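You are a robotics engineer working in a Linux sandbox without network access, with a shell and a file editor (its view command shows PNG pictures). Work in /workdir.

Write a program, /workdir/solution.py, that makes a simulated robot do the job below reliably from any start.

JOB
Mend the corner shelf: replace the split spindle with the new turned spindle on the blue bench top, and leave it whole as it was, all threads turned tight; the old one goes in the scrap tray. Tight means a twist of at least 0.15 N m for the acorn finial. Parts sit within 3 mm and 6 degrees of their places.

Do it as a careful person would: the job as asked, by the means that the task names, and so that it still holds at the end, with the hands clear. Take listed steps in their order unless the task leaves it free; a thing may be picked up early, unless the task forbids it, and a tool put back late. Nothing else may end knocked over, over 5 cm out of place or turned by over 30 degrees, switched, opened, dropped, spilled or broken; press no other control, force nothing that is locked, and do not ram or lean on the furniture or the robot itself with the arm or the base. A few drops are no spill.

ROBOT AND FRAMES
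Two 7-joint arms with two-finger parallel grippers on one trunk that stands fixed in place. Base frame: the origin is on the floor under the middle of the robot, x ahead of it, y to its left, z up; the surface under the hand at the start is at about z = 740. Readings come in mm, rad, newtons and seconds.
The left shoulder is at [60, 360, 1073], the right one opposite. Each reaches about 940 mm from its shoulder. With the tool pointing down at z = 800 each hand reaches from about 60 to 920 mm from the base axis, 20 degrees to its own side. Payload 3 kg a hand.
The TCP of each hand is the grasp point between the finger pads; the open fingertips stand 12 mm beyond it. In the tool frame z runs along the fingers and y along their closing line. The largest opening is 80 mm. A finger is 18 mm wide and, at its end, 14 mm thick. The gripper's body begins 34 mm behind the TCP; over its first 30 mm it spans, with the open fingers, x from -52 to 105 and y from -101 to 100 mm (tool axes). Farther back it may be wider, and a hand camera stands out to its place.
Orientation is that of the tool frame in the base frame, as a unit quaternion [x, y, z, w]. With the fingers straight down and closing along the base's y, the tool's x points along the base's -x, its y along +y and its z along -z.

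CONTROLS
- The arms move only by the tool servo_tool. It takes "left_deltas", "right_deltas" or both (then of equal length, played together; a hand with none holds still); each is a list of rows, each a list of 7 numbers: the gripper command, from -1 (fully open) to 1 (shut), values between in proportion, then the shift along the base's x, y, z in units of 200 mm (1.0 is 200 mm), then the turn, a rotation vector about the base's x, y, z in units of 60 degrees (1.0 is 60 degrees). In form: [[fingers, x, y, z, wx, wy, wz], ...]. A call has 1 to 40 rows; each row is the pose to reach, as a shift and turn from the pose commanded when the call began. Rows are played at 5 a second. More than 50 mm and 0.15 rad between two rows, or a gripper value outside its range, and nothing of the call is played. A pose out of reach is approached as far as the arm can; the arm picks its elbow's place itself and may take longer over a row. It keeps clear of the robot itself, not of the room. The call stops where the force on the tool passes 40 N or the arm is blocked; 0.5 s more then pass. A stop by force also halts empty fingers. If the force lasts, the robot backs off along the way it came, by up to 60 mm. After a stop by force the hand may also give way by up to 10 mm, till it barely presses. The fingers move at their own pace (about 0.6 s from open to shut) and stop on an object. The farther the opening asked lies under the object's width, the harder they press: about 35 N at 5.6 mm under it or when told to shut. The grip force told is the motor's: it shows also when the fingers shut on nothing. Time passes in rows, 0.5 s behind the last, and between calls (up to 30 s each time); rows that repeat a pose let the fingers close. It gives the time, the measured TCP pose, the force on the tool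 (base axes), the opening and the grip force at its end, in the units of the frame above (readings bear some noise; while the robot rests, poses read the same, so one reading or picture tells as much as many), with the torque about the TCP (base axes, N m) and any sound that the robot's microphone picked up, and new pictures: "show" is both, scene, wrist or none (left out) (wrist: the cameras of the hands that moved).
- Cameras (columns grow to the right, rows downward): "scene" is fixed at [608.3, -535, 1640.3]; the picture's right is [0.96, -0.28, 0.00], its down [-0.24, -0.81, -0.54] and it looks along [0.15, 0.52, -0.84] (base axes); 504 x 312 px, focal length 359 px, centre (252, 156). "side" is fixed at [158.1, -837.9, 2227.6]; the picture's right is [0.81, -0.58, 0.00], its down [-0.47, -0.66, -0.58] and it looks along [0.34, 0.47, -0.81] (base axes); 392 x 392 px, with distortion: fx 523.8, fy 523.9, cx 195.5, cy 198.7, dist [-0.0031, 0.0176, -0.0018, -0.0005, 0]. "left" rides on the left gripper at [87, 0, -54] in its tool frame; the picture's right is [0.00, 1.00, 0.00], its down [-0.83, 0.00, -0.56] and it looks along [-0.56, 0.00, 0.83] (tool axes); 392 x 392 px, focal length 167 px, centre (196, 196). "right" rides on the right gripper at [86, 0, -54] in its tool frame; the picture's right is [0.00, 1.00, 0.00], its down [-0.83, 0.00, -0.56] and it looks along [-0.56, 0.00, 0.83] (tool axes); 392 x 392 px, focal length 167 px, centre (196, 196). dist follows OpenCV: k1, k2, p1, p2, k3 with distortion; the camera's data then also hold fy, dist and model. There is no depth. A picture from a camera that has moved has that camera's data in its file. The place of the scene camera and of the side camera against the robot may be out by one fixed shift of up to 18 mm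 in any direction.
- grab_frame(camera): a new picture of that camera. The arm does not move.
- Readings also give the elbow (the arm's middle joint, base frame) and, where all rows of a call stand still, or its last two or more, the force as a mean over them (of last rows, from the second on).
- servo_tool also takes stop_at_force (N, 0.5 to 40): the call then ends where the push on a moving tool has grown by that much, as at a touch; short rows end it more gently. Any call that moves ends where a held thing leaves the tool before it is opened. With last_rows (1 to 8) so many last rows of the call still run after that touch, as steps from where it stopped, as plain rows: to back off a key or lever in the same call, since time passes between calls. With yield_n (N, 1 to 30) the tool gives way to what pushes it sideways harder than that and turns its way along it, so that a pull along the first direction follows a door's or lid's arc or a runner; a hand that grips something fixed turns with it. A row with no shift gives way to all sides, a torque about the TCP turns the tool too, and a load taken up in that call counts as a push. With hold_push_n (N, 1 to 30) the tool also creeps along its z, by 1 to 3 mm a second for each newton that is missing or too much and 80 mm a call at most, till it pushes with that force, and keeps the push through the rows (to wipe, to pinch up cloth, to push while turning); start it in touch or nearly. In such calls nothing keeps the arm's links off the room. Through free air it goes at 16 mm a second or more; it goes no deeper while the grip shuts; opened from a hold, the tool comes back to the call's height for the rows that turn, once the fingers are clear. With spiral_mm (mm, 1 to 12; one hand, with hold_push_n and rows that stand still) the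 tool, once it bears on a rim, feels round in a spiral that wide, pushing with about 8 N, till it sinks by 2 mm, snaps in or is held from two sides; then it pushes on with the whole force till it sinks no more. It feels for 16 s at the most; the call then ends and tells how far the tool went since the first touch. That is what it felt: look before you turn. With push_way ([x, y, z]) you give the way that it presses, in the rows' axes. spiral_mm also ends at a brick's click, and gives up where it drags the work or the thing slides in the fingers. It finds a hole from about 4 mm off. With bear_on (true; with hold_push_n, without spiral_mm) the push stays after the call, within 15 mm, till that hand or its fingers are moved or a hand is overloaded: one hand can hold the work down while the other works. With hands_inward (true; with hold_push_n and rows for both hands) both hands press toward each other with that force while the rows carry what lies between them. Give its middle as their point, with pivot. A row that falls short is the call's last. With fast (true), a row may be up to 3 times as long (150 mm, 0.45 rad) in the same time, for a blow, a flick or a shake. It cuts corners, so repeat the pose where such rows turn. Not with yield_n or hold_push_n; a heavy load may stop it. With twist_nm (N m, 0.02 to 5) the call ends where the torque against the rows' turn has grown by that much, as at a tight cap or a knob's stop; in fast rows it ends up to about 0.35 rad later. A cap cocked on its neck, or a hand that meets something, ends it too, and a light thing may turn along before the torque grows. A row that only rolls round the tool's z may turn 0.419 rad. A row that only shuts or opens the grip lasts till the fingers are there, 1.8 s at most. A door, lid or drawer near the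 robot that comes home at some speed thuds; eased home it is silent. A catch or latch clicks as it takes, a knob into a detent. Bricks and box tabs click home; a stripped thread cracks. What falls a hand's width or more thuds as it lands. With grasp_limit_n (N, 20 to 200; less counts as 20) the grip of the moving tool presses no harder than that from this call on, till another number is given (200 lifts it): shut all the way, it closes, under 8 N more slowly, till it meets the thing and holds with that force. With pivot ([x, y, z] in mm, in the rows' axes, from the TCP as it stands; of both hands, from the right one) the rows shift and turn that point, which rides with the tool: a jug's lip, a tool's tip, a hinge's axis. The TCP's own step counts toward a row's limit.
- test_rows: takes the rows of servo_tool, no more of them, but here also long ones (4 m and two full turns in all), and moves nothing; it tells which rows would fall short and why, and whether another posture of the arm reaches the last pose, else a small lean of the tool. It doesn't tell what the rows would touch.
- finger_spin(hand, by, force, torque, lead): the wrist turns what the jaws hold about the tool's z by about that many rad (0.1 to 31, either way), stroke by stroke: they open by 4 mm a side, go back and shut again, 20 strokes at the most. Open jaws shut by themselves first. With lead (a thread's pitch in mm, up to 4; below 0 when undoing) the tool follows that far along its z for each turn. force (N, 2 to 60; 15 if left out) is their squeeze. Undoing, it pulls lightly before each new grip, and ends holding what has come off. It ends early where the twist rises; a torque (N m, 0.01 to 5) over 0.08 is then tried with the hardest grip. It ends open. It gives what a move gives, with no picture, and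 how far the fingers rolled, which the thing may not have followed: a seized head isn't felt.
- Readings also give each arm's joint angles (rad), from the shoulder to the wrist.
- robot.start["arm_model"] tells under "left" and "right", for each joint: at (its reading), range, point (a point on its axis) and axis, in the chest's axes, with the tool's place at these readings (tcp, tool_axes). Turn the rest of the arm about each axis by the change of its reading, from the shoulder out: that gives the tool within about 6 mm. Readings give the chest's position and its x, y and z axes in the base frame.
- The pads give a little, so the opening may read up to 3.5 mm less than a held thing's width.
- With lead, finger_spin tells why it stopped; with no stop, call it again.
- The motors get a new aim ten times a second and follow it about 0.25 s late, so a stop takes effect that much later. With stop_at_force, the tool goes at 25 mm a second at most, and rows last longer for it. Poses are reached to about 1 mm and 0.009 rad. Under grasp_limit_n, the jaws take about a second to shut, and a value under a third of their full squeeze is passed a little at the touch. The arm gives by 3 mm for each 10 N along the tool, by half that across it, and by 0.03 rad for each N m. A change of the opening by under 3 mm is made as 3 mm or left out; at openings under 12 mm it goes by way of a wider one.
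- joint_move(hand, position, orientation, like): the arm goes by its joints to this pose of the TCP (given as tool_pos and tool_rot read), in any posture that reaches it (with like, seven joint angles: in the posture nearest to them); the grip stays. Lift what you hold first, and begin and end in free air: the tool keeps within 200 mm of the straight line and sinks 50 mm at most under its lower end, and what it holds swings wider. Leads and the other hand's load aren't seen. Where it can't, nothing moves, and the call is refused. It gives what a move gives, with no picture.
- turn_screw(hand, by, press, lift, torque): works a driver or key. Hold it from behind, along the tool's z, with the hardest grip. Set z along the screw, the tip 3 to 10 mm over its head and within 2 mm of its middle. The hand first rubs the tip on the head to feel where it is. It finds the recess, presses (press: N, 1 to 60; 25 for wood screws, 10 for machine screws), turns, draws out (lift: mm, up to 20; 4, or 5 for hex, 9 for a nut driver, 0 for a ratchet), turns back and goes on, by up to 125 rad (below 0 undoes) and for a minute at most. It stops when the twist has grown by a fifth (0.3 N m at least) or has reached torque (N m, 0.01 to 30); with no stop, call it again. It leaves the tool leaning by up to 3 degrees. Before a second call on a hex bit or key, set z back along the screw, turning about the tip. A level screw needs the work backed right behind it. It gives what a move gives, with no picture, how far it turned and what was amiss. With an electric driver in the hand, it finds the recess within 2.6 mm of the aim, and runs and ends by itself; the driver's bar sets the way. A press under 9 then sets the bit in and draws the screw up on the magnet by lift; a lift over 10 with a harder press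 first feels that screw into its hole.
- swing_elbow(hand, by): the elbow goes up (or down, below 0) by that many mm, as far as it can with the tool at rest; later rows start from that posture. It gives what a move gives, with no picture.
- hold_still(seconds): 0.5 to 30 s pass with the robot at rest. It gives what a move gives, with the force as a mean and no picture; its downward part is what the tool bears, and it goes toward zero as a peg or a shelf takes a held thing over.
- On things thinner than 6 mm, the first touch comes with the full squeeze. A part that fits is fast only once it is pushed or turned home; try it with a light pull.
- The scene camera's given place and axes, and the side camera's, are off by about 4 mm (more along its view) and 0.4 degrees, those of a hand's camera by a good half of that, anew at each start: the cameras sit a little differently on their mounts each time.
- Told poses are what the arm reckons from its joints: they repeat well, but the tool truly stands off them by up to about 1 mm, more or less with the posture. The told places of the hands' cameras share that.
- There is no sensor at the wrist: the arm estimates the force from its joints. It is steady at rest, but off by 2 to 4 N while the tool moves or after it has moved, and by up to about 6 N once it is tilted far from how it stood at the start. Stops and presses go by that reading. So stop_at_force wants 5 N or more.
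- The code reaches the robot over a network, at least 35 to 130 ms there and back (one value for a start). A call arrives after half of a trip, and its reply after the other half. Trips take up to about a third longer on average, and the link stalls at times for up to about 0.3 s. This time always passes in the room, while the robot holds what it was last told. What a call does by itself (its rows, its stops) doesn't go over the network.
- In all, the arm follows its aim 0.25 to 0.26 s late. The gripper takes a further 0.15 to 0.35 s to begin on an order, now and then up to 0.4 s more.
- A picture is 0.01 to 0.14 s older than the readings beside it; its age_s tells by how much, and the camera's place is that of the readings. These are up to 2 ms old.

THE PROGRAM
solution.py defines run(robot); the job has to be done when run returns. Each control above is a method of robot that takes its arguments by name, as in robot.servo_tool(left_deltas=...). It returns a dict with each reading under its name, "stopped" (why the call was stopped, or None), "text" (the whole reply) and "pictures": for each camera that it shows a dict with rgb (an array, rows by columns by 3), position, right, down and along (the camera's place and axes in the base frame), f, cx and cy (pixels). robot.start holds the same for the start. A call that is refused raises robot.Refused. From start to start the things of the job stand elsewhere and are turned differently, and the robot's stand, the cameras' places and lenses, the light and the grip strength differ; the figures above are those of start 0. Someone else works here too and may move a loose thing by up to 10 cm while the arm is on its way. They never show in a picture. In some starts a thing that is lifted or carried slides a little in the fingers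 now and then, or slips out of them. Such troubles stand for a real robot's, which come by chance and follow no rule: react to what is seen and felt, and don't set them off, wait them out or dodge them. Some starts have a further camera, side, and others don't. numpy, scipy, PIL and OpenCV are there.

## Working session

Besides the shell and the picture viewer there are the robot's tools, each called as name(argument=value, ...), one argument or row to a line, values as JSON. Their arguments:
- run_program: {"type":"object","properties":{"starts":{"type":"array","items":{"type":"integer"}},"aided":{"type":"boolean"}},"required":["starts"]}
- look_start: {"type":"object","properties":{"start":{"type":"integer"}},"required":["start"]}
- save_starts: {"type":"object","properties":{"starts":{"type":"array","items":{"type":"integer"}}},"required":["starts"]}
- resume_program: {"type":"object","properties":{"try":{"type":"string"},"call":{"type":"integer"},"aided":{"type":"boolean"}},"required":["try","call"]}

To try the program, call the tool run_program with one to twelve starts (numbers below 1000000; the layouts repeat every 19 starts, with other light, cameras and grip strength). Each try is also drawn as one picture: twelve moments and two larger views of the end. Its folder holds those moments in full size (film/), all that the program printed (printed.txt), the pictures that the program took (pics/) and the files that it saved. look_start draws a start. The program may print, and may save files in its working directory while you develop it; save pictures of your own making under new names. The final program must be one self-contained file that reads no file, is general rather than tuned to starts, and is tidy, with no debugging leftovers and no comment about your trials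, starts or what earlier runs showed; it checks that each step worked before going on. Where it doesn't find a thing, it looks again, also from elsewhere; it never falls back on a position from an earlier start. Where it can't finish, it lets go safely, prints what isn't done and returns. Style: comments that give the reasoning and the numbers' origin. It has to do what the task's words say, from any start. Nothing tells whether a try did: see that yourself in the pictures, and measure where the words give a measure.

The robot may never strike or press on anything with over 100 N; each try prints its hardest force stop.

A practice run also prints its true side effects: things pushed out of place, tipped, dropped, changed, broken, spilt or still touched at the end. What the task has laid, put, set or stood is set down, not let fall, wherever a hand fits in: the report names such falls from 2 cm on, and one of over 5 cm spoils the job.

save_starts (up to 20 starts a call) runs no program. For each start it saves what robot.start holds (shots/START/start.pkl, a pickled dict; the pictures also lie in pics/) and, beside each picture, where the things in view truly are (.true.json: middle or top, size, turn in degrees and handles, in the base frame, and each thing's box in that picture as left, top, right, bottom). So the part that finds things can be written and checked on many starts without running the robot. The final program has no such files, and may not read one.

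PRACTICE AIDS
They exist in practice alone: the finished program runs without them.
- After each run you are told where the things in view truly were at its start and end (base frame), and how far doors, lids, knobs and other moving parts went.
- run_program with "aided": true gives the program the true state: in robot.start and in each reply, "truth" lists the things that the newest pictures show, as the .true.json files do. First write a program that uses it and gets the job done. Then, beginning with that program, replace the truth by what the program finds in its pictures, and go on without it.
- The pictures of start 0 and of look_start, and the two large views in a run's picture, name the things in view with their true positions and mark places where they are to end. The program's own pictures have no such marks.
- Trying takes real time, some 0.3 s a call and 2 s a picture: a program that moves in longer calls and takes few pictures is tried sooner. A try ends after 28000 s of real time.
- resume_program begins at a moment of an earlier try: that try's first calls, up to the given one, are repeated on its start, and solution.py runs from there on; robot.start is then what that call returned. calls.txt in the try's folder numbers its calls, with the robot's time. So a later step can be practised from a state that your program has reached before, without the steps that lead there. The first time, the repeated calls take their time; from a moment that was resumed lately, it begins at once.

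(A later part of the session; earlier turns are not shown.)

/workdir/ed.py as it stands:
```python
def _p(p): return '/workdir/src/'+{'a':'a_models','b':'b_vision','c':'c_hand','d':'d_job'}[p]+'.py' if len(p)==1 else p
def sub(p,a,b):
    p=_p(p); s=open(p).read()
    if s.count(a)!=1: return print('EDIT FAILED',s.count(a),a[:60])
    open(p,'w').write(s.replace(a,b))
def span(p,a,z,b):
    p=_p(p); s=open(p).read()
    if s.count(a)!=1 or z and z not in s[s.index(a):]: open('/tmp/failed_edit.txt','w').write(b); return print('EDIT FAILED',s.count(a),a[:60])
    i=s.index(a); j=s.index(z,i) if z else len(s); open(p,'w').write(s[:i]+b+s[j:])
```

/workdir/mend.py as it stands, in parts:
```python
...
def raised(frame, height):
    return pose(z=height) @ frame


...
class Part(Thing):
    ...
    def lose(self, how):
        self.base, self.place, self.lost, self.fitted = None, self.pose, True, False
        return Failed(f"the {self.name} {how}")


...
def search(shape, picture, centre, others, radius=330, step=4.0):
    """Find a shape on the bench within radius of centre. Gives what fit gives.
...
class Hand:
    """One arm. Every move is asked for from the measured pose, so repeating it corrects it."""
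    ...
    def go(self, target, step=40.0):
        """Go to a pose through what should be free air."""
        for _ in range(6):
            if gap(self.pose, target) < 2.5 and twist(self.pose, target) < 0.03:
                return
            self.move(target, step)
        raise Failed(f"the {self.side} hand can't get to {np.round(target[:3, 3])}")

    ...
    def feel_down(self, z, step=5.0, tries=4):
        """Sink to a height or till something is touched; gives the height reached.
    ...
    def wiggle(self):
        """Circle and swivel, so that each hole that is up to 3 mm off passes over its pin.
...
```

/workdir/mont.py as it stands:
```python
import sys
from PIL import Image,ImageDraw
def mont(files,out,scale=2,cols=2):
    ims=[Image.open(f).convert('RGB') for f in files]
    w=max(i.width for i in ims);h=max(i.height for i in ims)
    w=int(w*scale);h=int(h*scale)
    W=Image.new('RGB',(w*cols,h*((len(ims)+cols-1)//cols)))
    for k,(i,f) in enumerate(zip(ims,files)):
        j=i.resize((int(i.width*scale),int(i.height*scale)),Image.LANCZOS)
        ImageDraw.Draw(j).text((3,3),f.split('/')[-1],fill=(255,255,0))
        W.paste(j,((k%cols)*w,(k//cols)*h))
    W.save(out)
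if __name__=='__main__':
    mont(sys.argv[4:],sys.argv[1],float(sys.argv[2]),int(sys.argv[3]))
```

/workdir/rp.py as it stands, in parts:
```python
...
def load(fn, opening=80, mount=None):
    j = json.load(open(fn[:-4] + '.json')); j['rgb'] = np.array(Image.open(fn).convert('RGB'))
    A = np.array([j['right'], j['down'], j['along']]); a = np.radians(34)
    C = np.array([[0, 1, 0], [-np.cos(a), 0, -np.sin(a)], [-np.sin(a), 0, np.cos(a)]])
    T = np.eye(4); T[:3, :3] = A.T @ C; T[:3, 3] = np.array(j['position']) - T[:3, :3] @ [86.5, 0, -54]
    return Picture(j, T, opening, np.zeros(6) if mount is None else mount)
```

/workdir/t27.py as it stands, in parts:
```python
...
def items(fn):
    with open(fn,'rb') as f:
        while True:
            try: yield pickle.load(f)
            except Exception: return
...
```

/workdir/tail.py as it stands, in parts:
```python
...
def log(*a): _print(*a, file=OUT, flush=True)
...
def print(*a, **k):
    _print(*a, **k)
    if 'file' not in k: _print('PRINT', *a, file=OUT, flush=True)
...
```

```bash
cd /workdir && python - <<'EOF'
import re,json,glob
for r in ('040_start301','041_start301'):
    L=[l.split() for l in open(f'runs/{r}/calls.txt')]
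    t0=0;o=[]
    for l in L:
        try: n=int(l[0]);t=float(l[1])
        except: print(l); continue
        k={'servo_tool':'','grab_frame':'G','finger_spin':'S','joint_move':'J'}[l[3].strip(',:;')]
        o.append(f'G{n}' if k=='G' else f'{k}{t-t0:.1f}'+(' '.join(l[4:])))
        t0=t
    print(r,' '.join(o));print()
EOF
ls runs/040_start301/pics | head -5; cat runs/040_start301/printed.txt
```

```text
040_start301 J1.5 J1.7 1.7 G4 3.8 G6 3.8 G8 3.6 G10 3.6 G12 2.6 G14 2.9 G16 1.0 2.8 G19 3.2 G21 3.2 G23 3.2 G25 6.0 3.5 G28 1.4 2.5 1.0 1.0 0.9 0.9 1.6 6.6 7.3 7.6 7.5 7.4 7.5 7.5 4.2 1.3 1.3 G46 1.6 1.3 1.0 2.0 0.9 G52 2.5 1.9 1.0 2.2 5.0 4.3 G59 1.0 2.5 1.0 1.0 0.9 0.8 1.7 6.8 7.5 7.3 7.8 7.3 7.6 7.4 4.3 1.3 1.4 G77 1.6 1.3 1.1 2.2 1.5 2.0 G84 2.5 2.2 1.0 2.1 5.0 2.9 G91 1.0 2.5 1.0 1.0 0.9 0.8 1.2 6.7 7.7 7.6 7.4 7.2 7.5 7.4 4.4 1.2 1.4 G109 1.6 2.3 3.1 G113 2.3 2.4 1.4 1.8 2.7 G119 1.0 2.6 0.9 1.7 1.4 G125 1.7 1.4 1.8 2.0 G130 2.3 2.3 1.2 1.7 2.6 G136 0.9 2.6 1.0 1.0 0.9 1.2 1.5 G144 4.2 1.2 2.6 G148 2.2 1.9 1.2 2.2 2.6 G154 1.5 G156 1.6 2.6 1.1 1.4 G161 2.5 1.5 0.9 2.4 3.0 G167 1.4 G169 2.5 2.3 1.1 1.8 G174 3.6 G176 1.2 G178 1.0 2.5 1.0 1.0 1.0 1.2 1.4 G186 1.4 1.7 1.9 1.0 G191 1.9 G193 1.9 1.0 1.0 2.1 8.6 1.2 1.1 1.4 1.4 2.2 G204 3.2 G206 3.2 G208 3.2 G210 3.3 G212 1.5 G214 1.4 2.6 1.2 1.3 G219 3.3 1.5 2.6 G223 3.3 1.0 1.0 4.1 1.6 1.2 1.0 1.3 2.4 1.1 1.0 1.4 1.7 G237 3.1 G239 3.2 G241 3.1 G243 3.3 G245 1.5 G247 1.3 2.6 0.9 1.0 1.2 1.3 G254 1.5 1.6 1.8 1.7 G259 1.2 1.0 0.9 4.5 1.1 1.2 1.9 2.2 1.0 1.1 2.0 G271 1.7 G273 1.4 2.6 0.9 1.0 1.7 1.4 G280 1.5 1.5 1.2 2.0 1.0 G286 1.6 1.0 1.0 0.9 0.8 2.6 7.1 7.3 7.2 7.4 7.3 7.4 1.2 S26.2 2.2 1.2 1.1 G304 1.4 2.6 G307 1.8 G309 0.9 2.6 0.9 1.0 1.0 1.8 1.4 G317 1.4 1.8 4.2 1.5 2.2 1.0 G324 1.6 1.0 0.9 1.0 0.7 2.2 6.8 7.5 7.8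 7.2 7.5 7.6 1.0 S26.3 1.6 1.2 1.1 G342 1.4 2.8 G345 1.7 G347 0.9 2.6 0.9 1.0 1.0 1.1 1.4 G355 1.4 1.8 4.0 1.9 G360 1.7 1.0 0.9 1.0 0.9 2.3 6.8 7.2 7.1 7.4 7.6 7.2 1.1 S34.1 1.6 1.2 1.2 G378 1.3 1.2 3.0 G382 3.2 G384 3.2 G386 3.2 G388 4.8 J1.1 J1.8

041_start301 J1.5 J1.7 1.7 G4 3.6 G6 3.5 G8 3.3 G10 3.4 G12 2.4 G14 2.5 G16 0.9 2.8 G19 3.2 G21 3.2 G23 3.2 G25 5.9 3.5 G28 1.3 2.6 1.0 0.9 0.8 1.7 6.7 7.4 7.4 7.5 7.6 7.4 7.5 4.3 1.3 1.4 G45 1.6 1.2 1.0 2.2 G50 2.5 2.2 1.0 2.1 5.0 4.1 G57 1.0 2.5 1.0 1.0 0.9 0.8 1.7 6.7 7.6 7.2 7.7 7.6 7.6 7.6 4.3 1.3 1.3 G75 1.6 1.2 1.0 2.3 1.8 1.7 G82 3.1 2.2 1.1 2.1 5.0 2.9 G89 1.0 2.5 1.0 1.0 0.9 0.8 1.7 6.7 7.6 7.5 7.6 7.2 7.4 7.5 4.4 1.2 1.4 G107 1.6 1.2 2.2 2.8 2.4 G113 2.3 2.2 2.1 1.8 4.8 J5.0 J1.7 2.7 G122 0.9 2.6 1.0 0.9 1.0 1.2 1.3 G130 1.6 1.2 2.3 G134 2.3 2.4 1.0 1.7 3.4 G140 0.9 2.6 1.0 0.9 1.0 1.1 1.4 G148 3.6 1.1 1.6 2.2 G153 2.2 2.0 1.2 2.0 2.8 G159 1.6 G161 1.4 2.5 1.0 1.0 0.9 1.2 1.4 G169 2.3 1.4 1.0 2.4 4.2 G175 1.5 G177 1.8 2.3 1.2 1.7 G182 3.5 G184 1.2 G186 1.0 2.7 0.9 1.0 1.2 1.3 G193 1.4 1.5 1.8 1.0 G198 2.1 G200 1.9 1.0 0.9 2.7 1.2 1.4 1.6 1.9 G209 3.2 G211 3.2 G213 3.2 G215 5.6 1.7 G218 1.5 G220 1.3 2.6 0.9 1.0 0.9 1.7 1.4 G228 1.4 1.6 2.2 1.5 G233 1.2 0.9 1.0 4.5 1.1 1.2 1.4 2.3 1.2 1.0 1.6 3.1 G246 3.2 G248 3.2 G250 3.2 G252 3.5 G254 1.5 G256 1.2 2.6 1.0 0.9 1.0 1.7 1.3 G264 1.5 1.5 2.2 G268 3.3 0.9 1.0 4.2 1.2 1.1 1.9 2.1 1.2 1.1 2.0 G280 1.7 G282 1.4 2.5 1.0 1.0 0.9 1.4 1.4 G290 1.5 1.6 4.9 1.6 1.0 2.0 0.9 G298 1.6 1.0 0.9 1.0 1.0 2.5 6.8 7.4 7.3 7.2 7.2 7.3 1.2 S26.3 1.6 1.2 1.1 G316 1.3 4.0 J4.6 J1.6 4.2 G322 1.8 G324 0.9 2.6 0.9 1.0 1.0 1.1 1.4 G332 1.4 1.8 5.0 1.9 2.2 0.9 G339 1.7 0.9 1.0 0.9 0.8 2.6 6.7 7.6 7.4 7.5 7.6 7.6 1.2 S27.0 2.1 1.2 1.2 G357 1.5 2.0 G360 1.8 G362 1.0 2.5 1.0 0.9 1.0 1.7 1.4 G370 1.5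 1.7 4.8 2.0 2.2 0.9 G377 1.7 0.9 1.0 1.0 0.7 2.6 6.8 7.4 7.2 7.3 7.3 7.4 1.1 S26.5 2.1 1.1 1.2 G395 1.4 1.1 3.6 G399 3.2 G401 3.2 G403 3.2 G405 4.9 J1.0 J1.7

000_left.json
000_left.png
000_right.json
000_right.png
000_scene.json
The shelf is mended.
```

```bash
cd /workdir && (cat mend.py; cat <<'EOF'

def run(robot):
    def rep(r):
        print(r['clock'], r['right_tool_pos'], r['right_ft_force'], r['right_wrist_torque'], r['right_grip_width'], r['stopped'])
        t = robot.grab_frame(camera='right').get('truth') or []
        for x in t:
            if 'lower' in x['name'] or 'galleried' in x['name']: print('   ', x['name'], x.get('centre'), x.get('yaw'), x.get('tilt'))
    rep(robot.start)
    h = Hand(robot, 'right'); h.opening = 0
    h.wiggle(); rep(h.reply)
    h.feel_down(834, 2, tries=1); rep(h.reply)
EOF
) > solution.py
```

```text
(no output)
```

resume_program(
  try="040_start301",
  call=227,
  aided=true,
)

```text
start 301: the program ran to its end; ended at 491 s after 5 calls; force stops 0; side effects: gallery rail1 is still touched; picture: runs/042_start301/film.png
truly, at the start (base frame, mm): galleried corner shelf middle [467.0, -102.0, 793.0], turned 98.0 degrees; turned spindle middle [574.0, -138.0, 790.0], turned 98.0 degrees; turned spindle middle [615.0, -260.0, 789.0], turned -90.0 degrees; turned spindle middle [560.0, -41.0, 790.0], turned 98.0 degrees; turned spindle middle [533.0, -194.0, 790.0], turned 98.0 degrees; turned spindle middle [484.0, -201.0, 790.0], turned 98.0 degrees; turned spindle middle [435.0, -209.0, 790.0], turned 98.0 degrees; lower gallery rail middle [567.0, -88.0, 829.0], turned 98.0 degrees; upper gallery rail middle [482.0, -202.0, 829.0], turned -172.0 degrees; acorn finial middle [582.0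, -187.0, 857.0], turned 98.0 degrees; acorn finial middle [553.0, 8.0, 857.0], turned 98.0 degrees; acorn finial middle [387.0, -216.0, 857.0], turned 98.0 degrees; split spindle middle [567.0, -90.0, 790.0], turned 98.0 degrees; scrap tray top [562.0, 165.0, 744.0], turned 99.0 degrees; scrap tray middle [562.0, 165.0, 757.0], turned 99.0 degrees; shelf leaflet middle [888.0, 16.0, 873.0], turned -89.0 degrees
truly, at the end (base frame, mm): galleried corner shelf middle [466.0, -102.0, 793.0], turned 98.0 degrees; turned spindle middle [573.0, -139.0, 790.0], turned 98.0 degrees; turned spindle middle [566.0, -90.0, 790.0], turned -81.0 degrees; turned spindle middle [559.0, -41.0, 790.0], turned 98.0 degrees; turned spindle middle [532.0, -194.0, 790.0], turned 98.0 degrees; turned spindle middle [483.0, -202.0, 790.0], turned 98.0 degrees; turned spindle middle [435.0, -209.0, 790.0], turned 98.0 degrees; lower gallery rail middle [566.0, -88.0, 829.0], turned 98.0 degrees; upper gallery rail middle [469.0, -371.0, 749.0], turned 150.0 degrees; acorn finial middle [425.0, 75.0, 759.0], turned 14.0 degrees; acorn finial middle [350.0, 100.0, 759.0], turned -38.0 degrees; acorn finial middle [375.0, 0.0, 759.0], turned 51.0 degrees; split spindle middle [555.0, 169.0, 752.0], turned 80.0 degrees; scrap tray top [562.0, 165.0, 744.0], turned 99.0 degrees; scrap tray middle [562.0, 165.0, 757.0], turned 99.0 degrees; shelf leaflet middle [888.0, 16.0, 873.0], turned -89.0 degrees
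481.3 [564.5, -84.3, 835.9] [0.6, 0.7, 5.3] [0.03, -0.01, 0.33] 23.7 None
    galleried corner shelf [465.0, -103.0, 793.0] 98.0 0
    lower gallery rail [565.0, -88.0, 829.0] 98.0 0
490.0 [566.0, -83.8, 835.6] [-1.2, -1.6, 11.8] [-0.3, -0.08, -0.03] 23.7 None
    galleried corner shelf [466.0, -102.0, 793.0] 98.0 0
    lower gallery rail [566.0, -88.0, 829.0] 98.0 0
490.8 [566.0, -83.8, 835.6] [-2.1, -2.8, 14.2] [0.11, 0.0, 0.18] 23.7 None
    galleried corner shelf [466.0, -102.0, 793.0] 98.0 0
    lower gallery rail [566.0, -88.0, 829.0] 98.0 0
```

```bash
cd /workdir && sed -n '366,378p' runs/040_start301/calls.txt; cat > solution.py <<'EOF'
def run(robot):
    r = robot.start
    print(r['clock'], r['right_tool_pos'], r['right_ft_force'], r['right_wrist_torque'], r['right_grip_width'], r['stopped'])
    print(' | '.join(l for l in r['text'].split('\n') if not l.startswith(('clock','left_','right_','chest'))))
EOF
grep -n "by': 12" -B8 -A4 runs/041_start301/out.txt | tail -14 | cut -c1-330
```

```text
366 786.5 s servo_tool
367 793.3 s servo_tool
368 800.5 s servo_tool
369 807.6 s servo_tool
370 815.0 s servo_tool
371 822.6 s servo_tool
372 829.8 s servo_tool
373 830.9 s servo_tool
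374 865.0 s finger_spin
375 866.6 s servo_tool
376 867.8 s servo_tool
377 869.0 s servo_tool
378 869.0 s grab_frame
--
528-   .383 824s r 9 [551.8, 5.0, 863.3] q3 0.316 q7 -3.456 F [0.3, 0.7, 1.8] w 24.6 40.4 {'stop_at_force': 6} stopped in row 9 (right hand): the force on the tool changed by as much as was asked; the commanded pose now lies on the row's line, as far along as t
529-   .384 830s r 29 [551.5, 5.3, 862.7] q3 0.339 q7 -3.454 F [-0.7, 1.7, 1.1] w 36.0 0.1 {'grasp_limit_n': 20} 
530-   .385 838s r 29 [551.7, 4.7, 861.3] q3 0.328 q7 -3.454 F [-0.3, 1.2, 0.7] w 35.7 0.1 {'grasp_limit_n': 20} 
531-   .386 845s r 29 [552.0, 5.7, 860.8] q3 0.337 q7 -3.449 F [-0.9, -0.3, -0.3] w 36.3 0.2 {'grasp_limit_n': 20} 
532-   .387 852s r 29 [551.9, 5.7, 859.5] q3 0.34 q7 -3.454 F [0.0, 0.6, 1.3] w 36.0 0.0 {'grasp_limit_n': 20} 
533-   .388 860s r 29 [551.6, 5.2, 859.0] q3 0.34 q7 -3.445 F [-0.8, -0.4, 1.7] w 36.0 0.1 {'grasp_limit_n': 20} 
534-   .389 867s r 29 [552.2, 5.3, 858.3] q3 0.342 q7 -3.449 F [-0.2, -0.2, 1.8] w 36.3 0.2 {'grasp_limit_n': 20} 
535-   .390 868s r 1 [552.5, 5.1, 858.2] q3 0.34 q7 -3.444 F [0.4, -0.1, 2.5] w 24.3 39.4 {'grasp_limit_n': 200} 
536:   .391 895s r 0 [553.3, 4.5, 857.4] q3 0.052 q7 -0.974 F [-1.0, 0.0, 0.7] w 39.3 0.1 {'by': 12, 'force': 15, 'torque': 0.2, 'lead': 1} fingers rolled: 5.48 | strokes: 4 | stopped: the twist at the wrist rose to the torque asked for
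537-   .392 897s r 1 [553.3, 4.6, 857.4] q3 0.052 q7 -0.972 F [0.0, 1.0, 0.7] w 24.3 24.1 {'grasp_limit_n': 28} 
538-   .393 898s r 3 [553.2, 4.7, 857.4] q3 0.03 q7 -0.845 F [1.0, 0.0, 1.3] w 24.3 23.8  
539-   .394 899s r 1 [553.2, 4.7, 857.4] q3 0.028 q7 -0.838 F [0.5, -0.3, 1.4] w 47.1 0.0 {'grasp_limit_n': 200} 
540-  fit@395  acorn 0.79 [552.41   4.37 838.2   97.69] err (array([-0.59, -0.63,  0.2 ]), 'tilt', 0.0, 0) 
```

resume_program(
  try="040_start301",
  call=374,
  aided=true,
)

```text
start 301: the program ran to its end; ended at 865 s after 0 calls; force stops 1, the hardest at 40 N; side effects: none; picture: runs/043_start301/film.png
truly, at the start (base frame, mm): galleried corner shelf middle [467.0, -102.0, 793.0], turned 98.0 degrees; turned spindle middle [574.0, -138.0, 790.0], turned 98.0 degrees; turned spindle middle [615.0, -260.0, 789.0], turned -90.0 degrees; turned spindle middle [560.0, -41.0, 790.0], turned 98.0 degrees; turned spindle middle [533.0, -194.0, 790.0], turned 98.0 degrees; turned spindle middle [484.0, -201.0, 790.0], turned 98.0 degrees; turned spindle middle [435.0, -209.0, 790.0], turned 98.0 degrees; lower gallery rail middle [567.0, -88.0, 829.0], turned 98.0 degrees; upper gallery rail middle [482.0, -202.0, 829.0], turned -172.0 degrees; acorn finial middle [582.0, -187.0, 857.0], turned 98.0 degrees; acorn finial middle [553.0, 8.0, 857.0], turned 98.0 degrees; acorn finial middle [387.0, -216.0, 857.0], turned 98.0 degrees; split spindle middle [567.0, -90.0, 790.0], turned 98.0 degrees; scrap tray top [562.0, 165.0, 744.0], turned 99.0 degrees; scrap tray middle [562.0, 165.0, 757.0], turned 99.0 degrees; shelf leaflet middle [888.0, 16.0, 873.0], turned -89.0 degrees
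truly, at the end (base frame, mm): galleried corner shelf middle [464.0, -104.0, 793.0], turned 98.0 degrees; turned spindle middle [571.0, -141.0, 790.0], turned 98.0 degrees; turned spindle middle [565.0, -92.0, 790.0], turned -81.0 degrees; turned spindle middle [557.0, -43.0, 790.0], turned 98.0 degrees; turned spindle middle [530.0, -196.0, 790.0], turned 98.0 degrees; turned spindle middle [481.0, -204.0, 790.0], turned 97.0 degrees; turned spindle middle [432.0, -211.0, 790.0], turned 97.0 degrees; lower gallery rail middle [564.0, -90.0, 829.0], turned 98.0 degrees; upper gallery rail middle [479.0, -204.0, 829.0], turned -172.0 degrees; acorn finial middle [579.0, -190.0, 857.0], turned 127.0 degrees; acorn finial middle [551.0, 5.0, 857.0], turned 90.0 degrees; acorn finial middle [384.0, -218.0, 857.0], turned 28.0 degrees; split spindle middle [555.0, 169.0, 752.0], turned 80.0 degrees; scrap tray top [562.0, 165.0, 744.0], turned 99.0 degrees; scrap tray middle [562.0, 165.0, 757.0], turned 99.0 degrees; shelf leaflet middle [888.0, 16.0, 873.0], turned -89.0 degrees
865.0 [551.1, 4.4, 856.5] [0.3, 0.1, 1.6] [-0.14, -0.01, -0.12] 38.7 the twist at the wrist rose to the torque asked for
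stops so far: 1, the hardest at 40 N | fingers rolled: 5.48 | strokes: 5 | stopped: the twist at the wrist rose to the torque asked for
```

resume_program(
  try="040_start301",
  call=373,
  aided=true,
)

```text
start 301: the program ran to its end; ended at 831 s after 0 calls; force stops 1, the hardest at 40 N; side effects: gallery finial2 is still touched; picture: runs/044_start301/film.png
truly, at the start (base frame, mm): galleried corner shelf middle [467.0, -102.0, 793.0], turned 98.0 degrees; turned spindle middle [574.0, -138.0, 790.0], turned 98.0 degrees; turned spindle middle [615.0, -260.0, 789.0], turned -90.0 degrees; turned spindle middle [560.0, -41.0, 790.0], turned 98.0 degrees; turned spindle middle [533.0, -194.0, 790.0], turned 98.0 degrees; turned spindle middle [484.0, -201.0, 790.0], turned 98.0 degrees; turned spindle middle [435.0, -209.0, 790.0], turned 98.0 degrees; lower gallery rail middle [567.0, -88.0, 829.0], turned 98.0 degrees; upper gallery rail middle [482.0, -202.0, 829.0], turned -172.0 degrees; acorn finial middle [582.0, -187.0, 857.0], turned 98.0 degrees; acorn finial middle [553.0, 8.0, 857.0], turned 98.0 degrees; acorn finial middle [387.0, -216.0, 857.0], turned 98.0 degrees; split spindle middle [567.0, -90.0, 790.0], turned 98.0 degrees; scrap tray top [562.0, 165.0, 744.0], turned 99.0 degrees; scrap tray middle [562.0, 165.0, 757.0], turned 99.0 degrees; shelf leaflet middle [888.0, 16.0, 873.0], turned -89.0 degrees
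truly, at the end (base frame, mm): galleried corner shelf middle [464.0, -104.0, 793.0], turned 98.0 degrees; turned spindle middle [571.0, -141.0, 790.0], turned 98.0 degrees; turned spindle middle [565.0, -92.0, 790.0], turned -81.0 degrees; turned spindle middle [558.0, -44.0, 790.0], turned 98.0 degrees; turned spindle middle [530.0, -197.0, 790.0], turned 98.0 degrees; turned spindle middle [481.0, -204.0, 790.0], turned 97.0 degrees; turned spindle middle [432.0, -211.0, 790.0], turned 97.0 degrees; lower gallery rail middle [564.0, -90.0, 829.0], turned 98.0 degrees; upper gallery rail middle [479.0, -204.0, 829.0], turned -172.0 degrees; acorn finial middle [579.0, -190.0, 857.0], turned 127.0 degrees; acorn finial middle [551.0, 5.0, 858.0], turned 47.0 degrees; acorn finial middle [384.0, -218.0, 857.0], turned 27.0 degrees; split spindle middle [555.0, 169.0, 752.0], turned 80.0 degrees; scrap tray top [562.0, 165.0, 744.0], turned 99.0 degrees; scrap tray middle [562.0, 165.0, 757.0], turned 99.0 degrees; shelf leaflet middle [888.0, 16.0, 873.0], turned -89.0 degrees
830.9 [550.8, 4.5, 857.2] [0.5, 1.3, 0.8] [-0.12, -0.16, 0.04] 24.6 None
right joints allow a turn about the tool's z of: [6.283, -0.349] | stops so far: 1, the hardest at 40 N
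```

```bash
cd /workdir && python - <<'EOF'
import glob,pickle,re
for f in sorted(glob.glob('runs/0[2-4]*/log.pkl')):
    last='';i=0;prev=None
    with open(f,'rb') as h:
        while True:
            try: n,k,v=pickle.load(h)
            except Exception: break
            m=re.search(r'stops so far: (.*)',v.get('text',''))
            if m and m[1]!=last:
                last=m[1]
                if not last.startswith('0'): print(f.split('/')[1],i,n,{a:(len(b) if 'deltas' in a else b) for a,b in k.items()},m[1],v.get('right_tool_pos'),v.get('right_ft_force'),(v['stopped'] or '')[:80])
            i+=1
EOF
```

```text
023_start41 0 start {} 1, the hardest at 40 N [699.6, -150.1, 752.5] [-0.5, -1.5, 1.2] 
023_start41 610 servo_tool {'right_deltas': 5, 'stop_at_force': 6} 2, the hardest at 40 N [292.0, 59.0, 775.6] [-1.7, -0.1, 0.4] stopped in row 3 (right hand): the force on the tool passed its limit at 40 N (t
024_start51 1 servo_tool {'left_deltas': 11} 1 [479.8, -467.2, 1114.5] [-0.3, -1.5, -0.5] stopped in row 10 (left hand): the arm was blocked; the commanded pose is now th
024_start51 2 servo_tool {'left_deltas': 3} 2 [479.9, -467.8, 1114.4] [-1.8, -0.9, -0.5] stopped in row 3 (left hand): the arm was blocked (forearm on something outside)
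024_start51 3 servo_tool {'left_deltas': 2} 3 [479.8, -467.4, 1114.8] [-1.1, -1.1, 0.0] stopped in row 2 (left hand): the arm was blocked; the commanded pose is now the
```

resume_program(
  try="040_start301",
  call=268,
)

```text
start 301: the program ran to its end; ended at 539 s after 0 calls; force stops 1, the hardest at 40 N; side effects: none; picture: runs/045_start301/film.png
truly, at the start (base frame, mm): galleried corner shelf middle [467.0, -102.0, 793.0], turned 98.0 degrees; turned spindle middle [574.0, -138.0, 790.0], turned 98.0 degrees; turned spindle middle [615.0, -260.0, 789.0], turned -90.0 degrees; turned spindle middle [560.0, -41.0, 790.0], turned 98.0 degrees; turned spindle middle [533.0, -194.0, 790.0], turned 98.0 degrees; turned spindle middle [484.0, -201.0, 790.0], turned 98.0 degrees; turned spindle middle [435.0, -209.0, 790.0], turned 98.0 degrees; lower gallery rail middle [567.0, -88.0, 829.0], turned 98.0 degrees; upper gallery rail middle [482.0, -202.0, 829.0], turned -172.0 degrees; acorn finial middle [582.0, -187.0, 857.0], turned 98.0 degrees; acorn finial middle [553.0, 8.0, 857.0], turned 98.0 degrees; acorn finial middle [387.0, -216.0, 857.0], turned 98.0 degrees; split spindle middle [567.0, -90.0, 790.0], turned 98.0 degrees; scrap tray top [562.0, 165.0, 744.0], turned 99.0 degrees; scrap tray middle [562.0, 165.0, 757.0], turned 99.0 degrees; shelf leaflet middle [888.0, 16.0, 873.0], turned -89.0 degrees
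truly, at the end (base frame, mm): galleried corner shelf middle [465.0, -103.0, 793.0], turned 98.0 degrees; turned spindle middle [573.0, -139.0, 790.0], turned 98.0 degrees; turned spindle middle [566.0, -91.0, 790.0], turned -81.0 degrees; turned spindle middle [558.0, -42.0, 790.0], turned 98.0 degrees; turned spindle middle [531.0, -195.0, 790.0], turned 98.0 degrees; turned spindle middle [483.0, -203.0, 790.0], turned 98.0 degrees; turned spindle middle [434.0, -210.0, 790.0], turned 98.0 degrees; lower gallery rail middle [565.0, -88.0, 829.0], turned 98.0 degrees; upper gallery rail middle [480.0, -202.0, 829.0], turned -172.0 degrees; acorn finial middle [425.0, 75.0, 759.0], turned 14.0 degrees; acorn finial middle [350.0, 100.0, 759.0], turned -38.0 degrees; acorn finial middle [375.0, 0.0, 759.0], turned 51.0 degrees; split spindle middle [555.0, 169.0, 752.0], turned 80.0 degrees; scrap tray top [562.0, 165.0, 744.0], turned 99.0 degrees; scrap tray middle [562.0, 165.0, 757.0], turned 99.0 degrees; shelf leaflet middle [888.0, 16.0, 873.0], turned -89.0 degrees
538.8 [488.7, -201.1, 850.6] [0.1, 0.6, 1.0] [-0.1, -0.01, 0.1] 11.7 stopped in row 1 (right hand): the force on the tool passed its limit at 40 N (the readings are from after the stop); the commanded pose is now the measured one
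right joints allow a turn about the tool's z of: [5.061, -0.873] | stops so far: 1, the hardest at 40 N | stopped in row 1 (right hand): the force on the tool passed its limit at 40 N (the readings are from after the stop); the commanded pose is now the measured one
```

```bash
cd /workdir && grep -h "stop_at_force" runs/04[1]_start301/out.txt | cut -c1-170 | tail -22; python - <<'EOF'
import glob,pickle,re,collections
import numpy as np
C=collections.Counter()
for f in sorted(glob.glob('runs/0[34]*/log.pkl')):
    with open(f,'rb') as h:
        while True:
            try: n,k,v=pickle.load(h)
            except Exception: break
            if v.get('stopped'): C[re.sub(r'[\d.]+','#',v['stopped'])]+=1
for k,v in C.most_common(): print(v,k[:400])
EOF
```

```text
   .91 234s r 10 [552.2, 7.3, 857.3] q3 -0.007 q7 1.894 F [-1.2, 0.9, 0.6] w 45.9 0.0 {'stop_at_force': 6} 
   .115 313s r 7 [475.2, -349.8, 759.5] q3 2.581 q7 -3.306 F [-0.3, -0.7, 0.7] w 24.3 38.3 {'stop_at_force': 6} stopped in row 7 (right hand): the force on the tool chang
   .124 335s r 10 [475.9, -203.2, 835.5] q3 0.201 q7 0.281 F [0.8, 0.2, 0.9] w 46.2 0.0 {'stop_at_force': 6} 
   .136 350s r 7 [550.4, -425.1, 756.8] q3 0.005 q7 -0.138 F [-0.2, -0.9, 1.8] w 24.0 40.1 {'stop_at_force': 6} stopped in row 7 (right hand): the force on the tool chang
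   .142 360s r 10 [566.0, -96.1, 835.8] q3 0.358 q7 -1.04 F [-0.8, -0.5, 0.6] w 45.9 0.1 {'stop_at_force': 6} 
   .155 378s r 7 [400.5, 224.8, 755.6] q3 0.407 q7 -0.764 F [-0.2, -0.4, 3.1] w 23.7 39.6 {'stop_at_force': 6} 
   .163 390s r 10 [563.9, -89.5, 808.2] q3 0.284 q7 -0.716 F [-0.5, -0.7, 1.7] w 36.9 0.1 {'stop_at_force': 6} 
   .179 412s r 8 [545.1, 167.6, 774.2] q3 0.204 q7 -1.155 F [-1.0, -0.7, 3.6] w 13.8 20.8 {'grasp_limit_n': 20, 'stop_at_force': 15} 
   .188 424s r 10 [615.6, -260.3, 806.6] q3 0.372 q7 -2.014 F [-0.4, -1.0, 1.0] w 35.7 0.2 {'stop_at_force': 6} 
   .204 443s r 10 [564.3, -88.9, 808.6] q3 0.447 q7 -1.792 F [-0.8, 0.4, 2.8] w 13.5 39.8 {'stop_at_force': 6} stopped in row 10 (right hand): the force on the tool chang
   .222 471s r 10 [400.1, 224.7, 755.9] q3 0.635 q7 -0.623 F [-0.1, -1.0, 1.5] w 45.9 0.0 {'stop_at_force': 6} 
   .237 492s r 18 [565.7, -95.7, 836.1] q3 0.695 q7 -0.838 F [1.0, 0.6, 2.0] w 23.7 39.8 {'stop_at_force': 6} stopped in row 18 (right hand): the force on the tool change
   .241 498s r 8 [565.7, -95.7, 850.5] q3 0.717 q7 -0.859 F [0.4, -0.7, 3.1] w 0.0 31.2 {'stop_at_force': 6} stopped in row 8 (right hand): the force on the tool changed 
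   .258 524s r 10 [550.2, -424.9, 755.9] q3 0.29 q7 0.209 F [0.1, -0.6, 2.0] w 45.6 0.0 {'stop_at_force': 6} 
   .272 544s r 18 [476.2, -202.8, 835.9] q3 0.642 q7 0.475 F [0.2, -0.1, 4.7] w 24.0 39.9 {'stop_at_force': 6} 
   .276 551s r 8 [475.7, -202.5, 850.6] q3 0.688 q7 0.417 F [0.5, 1.1, 1.5] w 0.0 30.8 {'stop_at_force': 6} stopped in row 8 (right hand): the force on the tool changed b
   .284 560s r 10 [375.8, -0.2, 759.4] q3 0.497 q7 0.881 F [0.2, 1.5, 1.7] w 47.1 0.0 {'stop_at_force': 6} 
   .304 588s r 9 [384.5, -216.4, 863.2] q3 1.58 q7 -3.421 F [-1.4, 0.1, 3.4] w 24.0 40.3 {'stop_at_force': 6} stopped in row 9 (right hand): the force on the tool changed
   .326 684s r 10 [400.3, 74.0, 759.5] q3 0.276 q7 0.304 F [0.0, -0.2, 2.2] w 46.5 0.1 {'stop_at_force': 6} 
   .345 710s r 9 [578.6, -189.1, 863.4] q3 0.791 q7 -3.414 F [0.5, 0.1, 2.1] w 24.3 40.1 {'stop_at_force': 6} stopped in row 9 (right hand): the force on the tool changed
   .364 796s r 10 [474.6, -349.2, 759.4] q3 0.07 q7 -0.703 F [0.2, 0.2, 2.3] w 47.1 0.0 {'stop_at_force': 6} 
   .383 824s r 9 [551.8, 5.0, 863.3] q3 0.316 q7 -3.456 F [0.3, 0.7, 1.8] w 24.6 40.4 {'stop_at_force': 6} stopped in row 9 (right hand): the force on the tool changed by
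132 stopped in row # (right hand): the force on the tool changed by as much as was asked; the commanded pose now lies on the row's line, as far along as the tool got
30 the twist at the wrist rose to the torque asked for
3 stopped in row # (right hand): the held thing left the tool; the commanded pose is now the measured one
```

```bash
cd /workdir && python - <<'EOF'
from ed import sub
sub('d','''        if hand.feel_down(home - 3, 2) > home + 2.5:
            raise rail.lose("doesn't sit down on its posts")
''','''        height = hand.feel_down(home - 3, 2) - home
        hand.go(raised(hand.pose, 10), 10)      # the fingers mustn't scrape over it when they open
        if height > 2.5:
            raise rail.lose("doesn't sit down on its posts")
''')
for r in ('040_start307',):
    L=[l.split() for l in open(f'runs/{r}/calls.txt')]
    t0=0;o=[]
    for l in L:
        try: n=int(l[0]);t=float(l[1])
        except: print(l); continue
        k={'servo_tool':'','grab_frame':'G','finger_spin':'S','joint_move':'J'}[l[3].strip(',:;')]
        if n>270: o.append(f'G{n}' if k=='G' else f'{k}{t-t0:.1f}'+(' '.join(l[4:])))
        t0=t
    print(r,' '.join(o));print()
EOF
grep -n "def seat_rail" -A12 src/d_job.py; grep -n "^STEP" runs/041_start307/out.txt | tail -8
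```

```text
040_start307 3.3 G272 3.3 G274 14.1 G276 3.2 G278 3.3 G280 3.3 G282 15.9 G284 3.2 G286 3.2 G288 3.2 G290 17.9 G292 3.2 G294 3.2 G296 3.2 G298 16.6 G300 3.2 G302 3.3 G304 3.3 G306 18.9 G308 1.5 G310 1.4 2.6 1.0 1.1 1.0 1.3 1.4 G318 1.5 1.7 3.2 G322 1.4 4.5 1.0 1.2 1.5 2.2 1.2 1.2 2.1 G332 1.8 G334 1.4 2.6 1.0 1.1 1.0 1.8 1.4 G342 1.6 1.6 4.9 1.8 1.1 G348 1.7 1.0 1.1 1.0 0.8 2.6 6.8 7.5 7.4 7.5 7.4 7.2 1.3 S26.0 1.2 1.3 1.2 G366 1.6 1.6 G369 1.9 G371 1.1 2.6 1.1 1.7 1.5 G377 1.5 1.8 5.1 1.6 2.2 0.9 0.8 0.8 0.9 0.8 3.9 5.0 1.9 J2.6 J1.7 5.1 1.6 2.6 1.7 2.4 G398 1.7 1.0 1.1 1.0 0.8 2.5 6.8 7.4 7.3 7.4 7.3 7.2 1.3 S25.7 1.2 1.3 1.2 G416 1.6 2.2 G419 1.9 G421 1.0 2.7 1.0 1.8 1.5 G427 1.5 1.8 5.2 2.2 2.2 1.0 G434 1.6 1.1 1.0 1.0 0.9 2.6 6.8 7.5 7.7 7.5 7.6 7.2 1.2 S25.2 1.3 1.3 1.2 G452 1.4 1.2 4.2 G456 3.0 G458 3.3 G460 3.3 G462 5.0 J1.7 J1.7

666:    def seat_rail(self, rail):
667-        """Put a rail on, then press on it with the fingertips, whose height tells that it is home."""
668-        hand = self.hand
669-        self.insert(self.shelf, rail.seat, STUD_TOP - RAIL_SEAT)
670-        home = BENCH + RAIL_TOP + 12
671-        hand.go(raised(hand.pose, 26), 15)
672-        hand.fingers(0)
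673-        height = hand.feel_down(home - 3, 2) - home
674-        hand.go(raised(hand.pose, 10), 10)      # the fingers mustn't scrape over it when they open
675-        if height > 2.5:
676-            raise rail.lose("doesn't sit down on its posts")
677-
678-    def screw_on(self, finial):
354:STEP 11 call 246 real 410: fit the upper rail
388:STEP 12 call 279 real 451: fit the first finial
432:STEP 13 call 317 real 548: fit the corner finial
476:STEP 14 call 355 real 638: fit the third finial
518:STEP 15 call 391 real 730: look the shelf over
537:STEP 16 call 401 real 740: leave the shelf where it stood
538:STEP 17 call 401 real 740: put down what the hand holds
539:STEP 18 call 401 real 740: clear the hand away
```

```bash
cd /workdir && python - <<'EOF'
for r in ('040_start307',):
    L=[l.split() for l in open(f'runs/{r}/calls.txt')]
    t0=0;o=[];g=0
    for l in L:
        n=int(l[0]);t=float(l[1])
        k={'servo_tool':'','grab_frame':'G','finger_spin':'S','joint_move':'J'}[l[3].strip(',:;')]
        g+=k=='G'
        if 195<n<312: o.append(f'G{n}(#{g})' if k=='G' else f'{k}{t-t0:.1f}')
        t0=t
    print(r,' '.join(o));print()
EOF
ls runs/040_start307/pics/*.png | sed 's/.*\///' | tr '\n' ' '; cat rp.py
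```

```text
040_start307 1.1 1.1 1.1 1.4 1.4 G201(#36) 1.5 1.6 3.0 1.6 1.0 G207(#37) 2.2 G209(#38) 2.5 8.6 1.4 1.3 1.4 1.3 1.6 G217(#39) 2.8 G219(#40) 3.3 G221(#41) 3.2 G223(#42) 3.8 G225(#43) 1.6 G227(#44) 1.6 2.6 1.0 1.1 1.0 2.1 1.4 G235(#45) 1.5 1.7 2.9 3.2 1.5 G241(#46) 3.4 1.0 4.6 1.0 1.3 1.9 2.4 1.2 1.1 1.4 1.6 G253(#47) 3.3 G255(#48) 3.2 G257(#49) 2.9 G259(#50) 5.6 1.3 G262(#51) 1.6 G264(#52) 1.5 0.8 4.3 G268(#53) 3.3 G270(#54) 3.3 G272(#55) 3.3 G274(#56) 14.1 G276(#57) 3.2 G278(#58) 3.3 G280(#59) 3.3 G282(#60) 15.9 G284(#61) 3.2 G286(#62) 3.2 G288(#63) 3.2 G290(#64) 17.9 G292(#65) 3.2 G294(#66) 3.2 G296(#67) 3.2 G298(#68) 16.6 G300(#69) 3.2 G302(#70) 3.3 G304(#71) 3.3 G306(#72) 18.9 G308(#73) 1.5 G310(#74) 1.4

000_left.png 000_right.png 000_scene.png 000_side.png 005_right.png 007_right.png 010_right.png 012_right.png 015_right.png 017_right.png 020_right.png 022_right.png 026_right.png 028_right.png 031_right.png 033_right.png 037_right.png 065_right.png 072_right.png 084_right.png 107_right.png 115_right.png 123_right.png 146_right.png 152_right.png 164_right.png 172_right.png 177_right.png 184_right.png 189_right.png 196_right.png 202_right.png 204_right.png 213_right.png 218_right.png 220_right.png 226_right.png 228_right.png 230_right.png 238_right.png 245_right.png 247_right.png 256_right.png 258_right.png 260_right.png 262_right.png 264_right.png 266_right.png 275_right.png 281_right.png 294_right.png 296_right.png 298_right.png 300_right.png 303_right.png 305_right.png 310_right.png 312_right.png 314_right.png 316_right.png 318_right.png 320_right.png 323_right.png 325_right.png 327_right.png 329_right.png 331_right.png 333_right.png 336_right.png 338_right.png 340_right.png 342_right.png 344_right.png 346_right.png 348_right.png 351_right.png 353_right.png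 355_right.png 363_right.png 368_right.png 378_right.png 380_right.png 388_right.png 395_right.png 414_right.png 417_right.png 420_right.png 426_right.png 448_right.png 467_right.png 470_right.png 472_right.png 479_right.png 486_right.png 505_right.png 509_right.png 511_right.png 514_right.png 516_right.png "pictures of a clean run, rebuilt from its png and json files"
import json, glob, numpy as np
from PIL import Image
from mend import *
np.set_printoptions(precision=2, suppress=True, linewidth=200)
def load(fn, opening=80, mount=None):
    j = json.load(open(fn[:-4] + '.json')); j['rgb'] = np.array(Image.open(fn).convert('RGB'))
    A = np.array([j['right'], j['down'], j['along']]); a = np.radians(34)
    C = np.array([[0, 1, 0], [-np.cos(a), 0, -np.sin(a)], [-np.sin(a), 0, np.cos(a)]])
    T = np.eye(4); T[:3, :3] = A.T @ C; T[:3, 3] = np.array(j['position']) - T[:3, :3] @ [86.5, 0, -54]
    return Picture(j, T, opening, np.zeros(6) if mount is None else mount)
```

```bash
cd /workdir && P=runs/040_start307/pics; python mont.py pics/m1.png 1 4 $P/303_right.png $P/305_right.png $P/310_right.png $P/314_right.png $P/320_right.png $P/329_right.png $P/338_right.png $P/346_right.png $P/353_right.png $P/355_right.png $P/363_right.png $P/368_right.png; for n in 303 305 310 312 314 316 318 320 323 325 327 329 331 333 336 338 340 342 344 346 348 351 353 355; do python -c "
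import json;j=json.load(open('$P/${n}_right.json'));print($n,j['position'],j['along'])"; done
```

```text
303 [410.2, -374.0, 923.1] [0.2798, 0.4862, -0.8279]
305 [408.4, -374.9, 858.0] [0.2762, 0.485, -0.8298]
310 [562.0, -278.9, 943.2] [-0.5534, -0.0954, -0.8274]
312 [469.9, -407.1, 943.8] [-0.0856, 0.5571, -0.8261]
314 [343.2, -314.8, 944.2] [0.5563, 0.0998, -0.825]
316 [436.1, -188.2, 944.1] [0.0871, -0.5512, -0.8298]
318 [491.6, -272.1, 943.8] [-0.0255, -0.5644, -0.8251]
320 [375.8, -376.3, 944.6] [0.5572, -0.0263, -0.8299]
323 [481.2, -493.6, 943.5] [0.0291, 0.5652, -0.8244]
325 [597.3, -388.5, 944.1] [-0.5603, 0.0325, -0.8277]
327 [653.6, 38.6, 944.2] [-0.463, -0.3139, -0.8289]
329 [624.3, -115.2, 943.3] [-0.3182, 0.469, -0.8239]
331 [470.9, -85.3, 944.4] [0.4651, 0.3163, -0.8268]
333 [500.3, 69.1, 943.8] [0.3141, -0.4631, -0.8287]
336 [414.6, -91.7, 1124.0] [0.1161, -0.5487, -0.8279]
338 [321.2, -319.0, 1123.8] [0.5541, 0.096, -0.8269]
340 [487.0, -504.0, 1123.6] [-0.0898, 0.5553, -0.8269]
342 [659.8, -262.9, 1123.9] [-0.556, -0.0925, -0.826]
344 [596.4, -389.7, 943.9] [-0.558, 0.0337, -0.8292]
346 [480.7, -493.7, 944.1] [0.0278, 0.563, -0.826]
348 [375.1, -377.0, 943.9] [0.5621, -0.0272, -0.8265]
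351 [491.9, -272.2, 943.7] [-0.0287, -0.5627, -0.8261]
353 [440.7, -460.5, 923.4] [0.2877, 0.4802, -0.8287]
355 [441.7, -458.8, 857.2] [0.2877, 0.4803, -0.8286]
```

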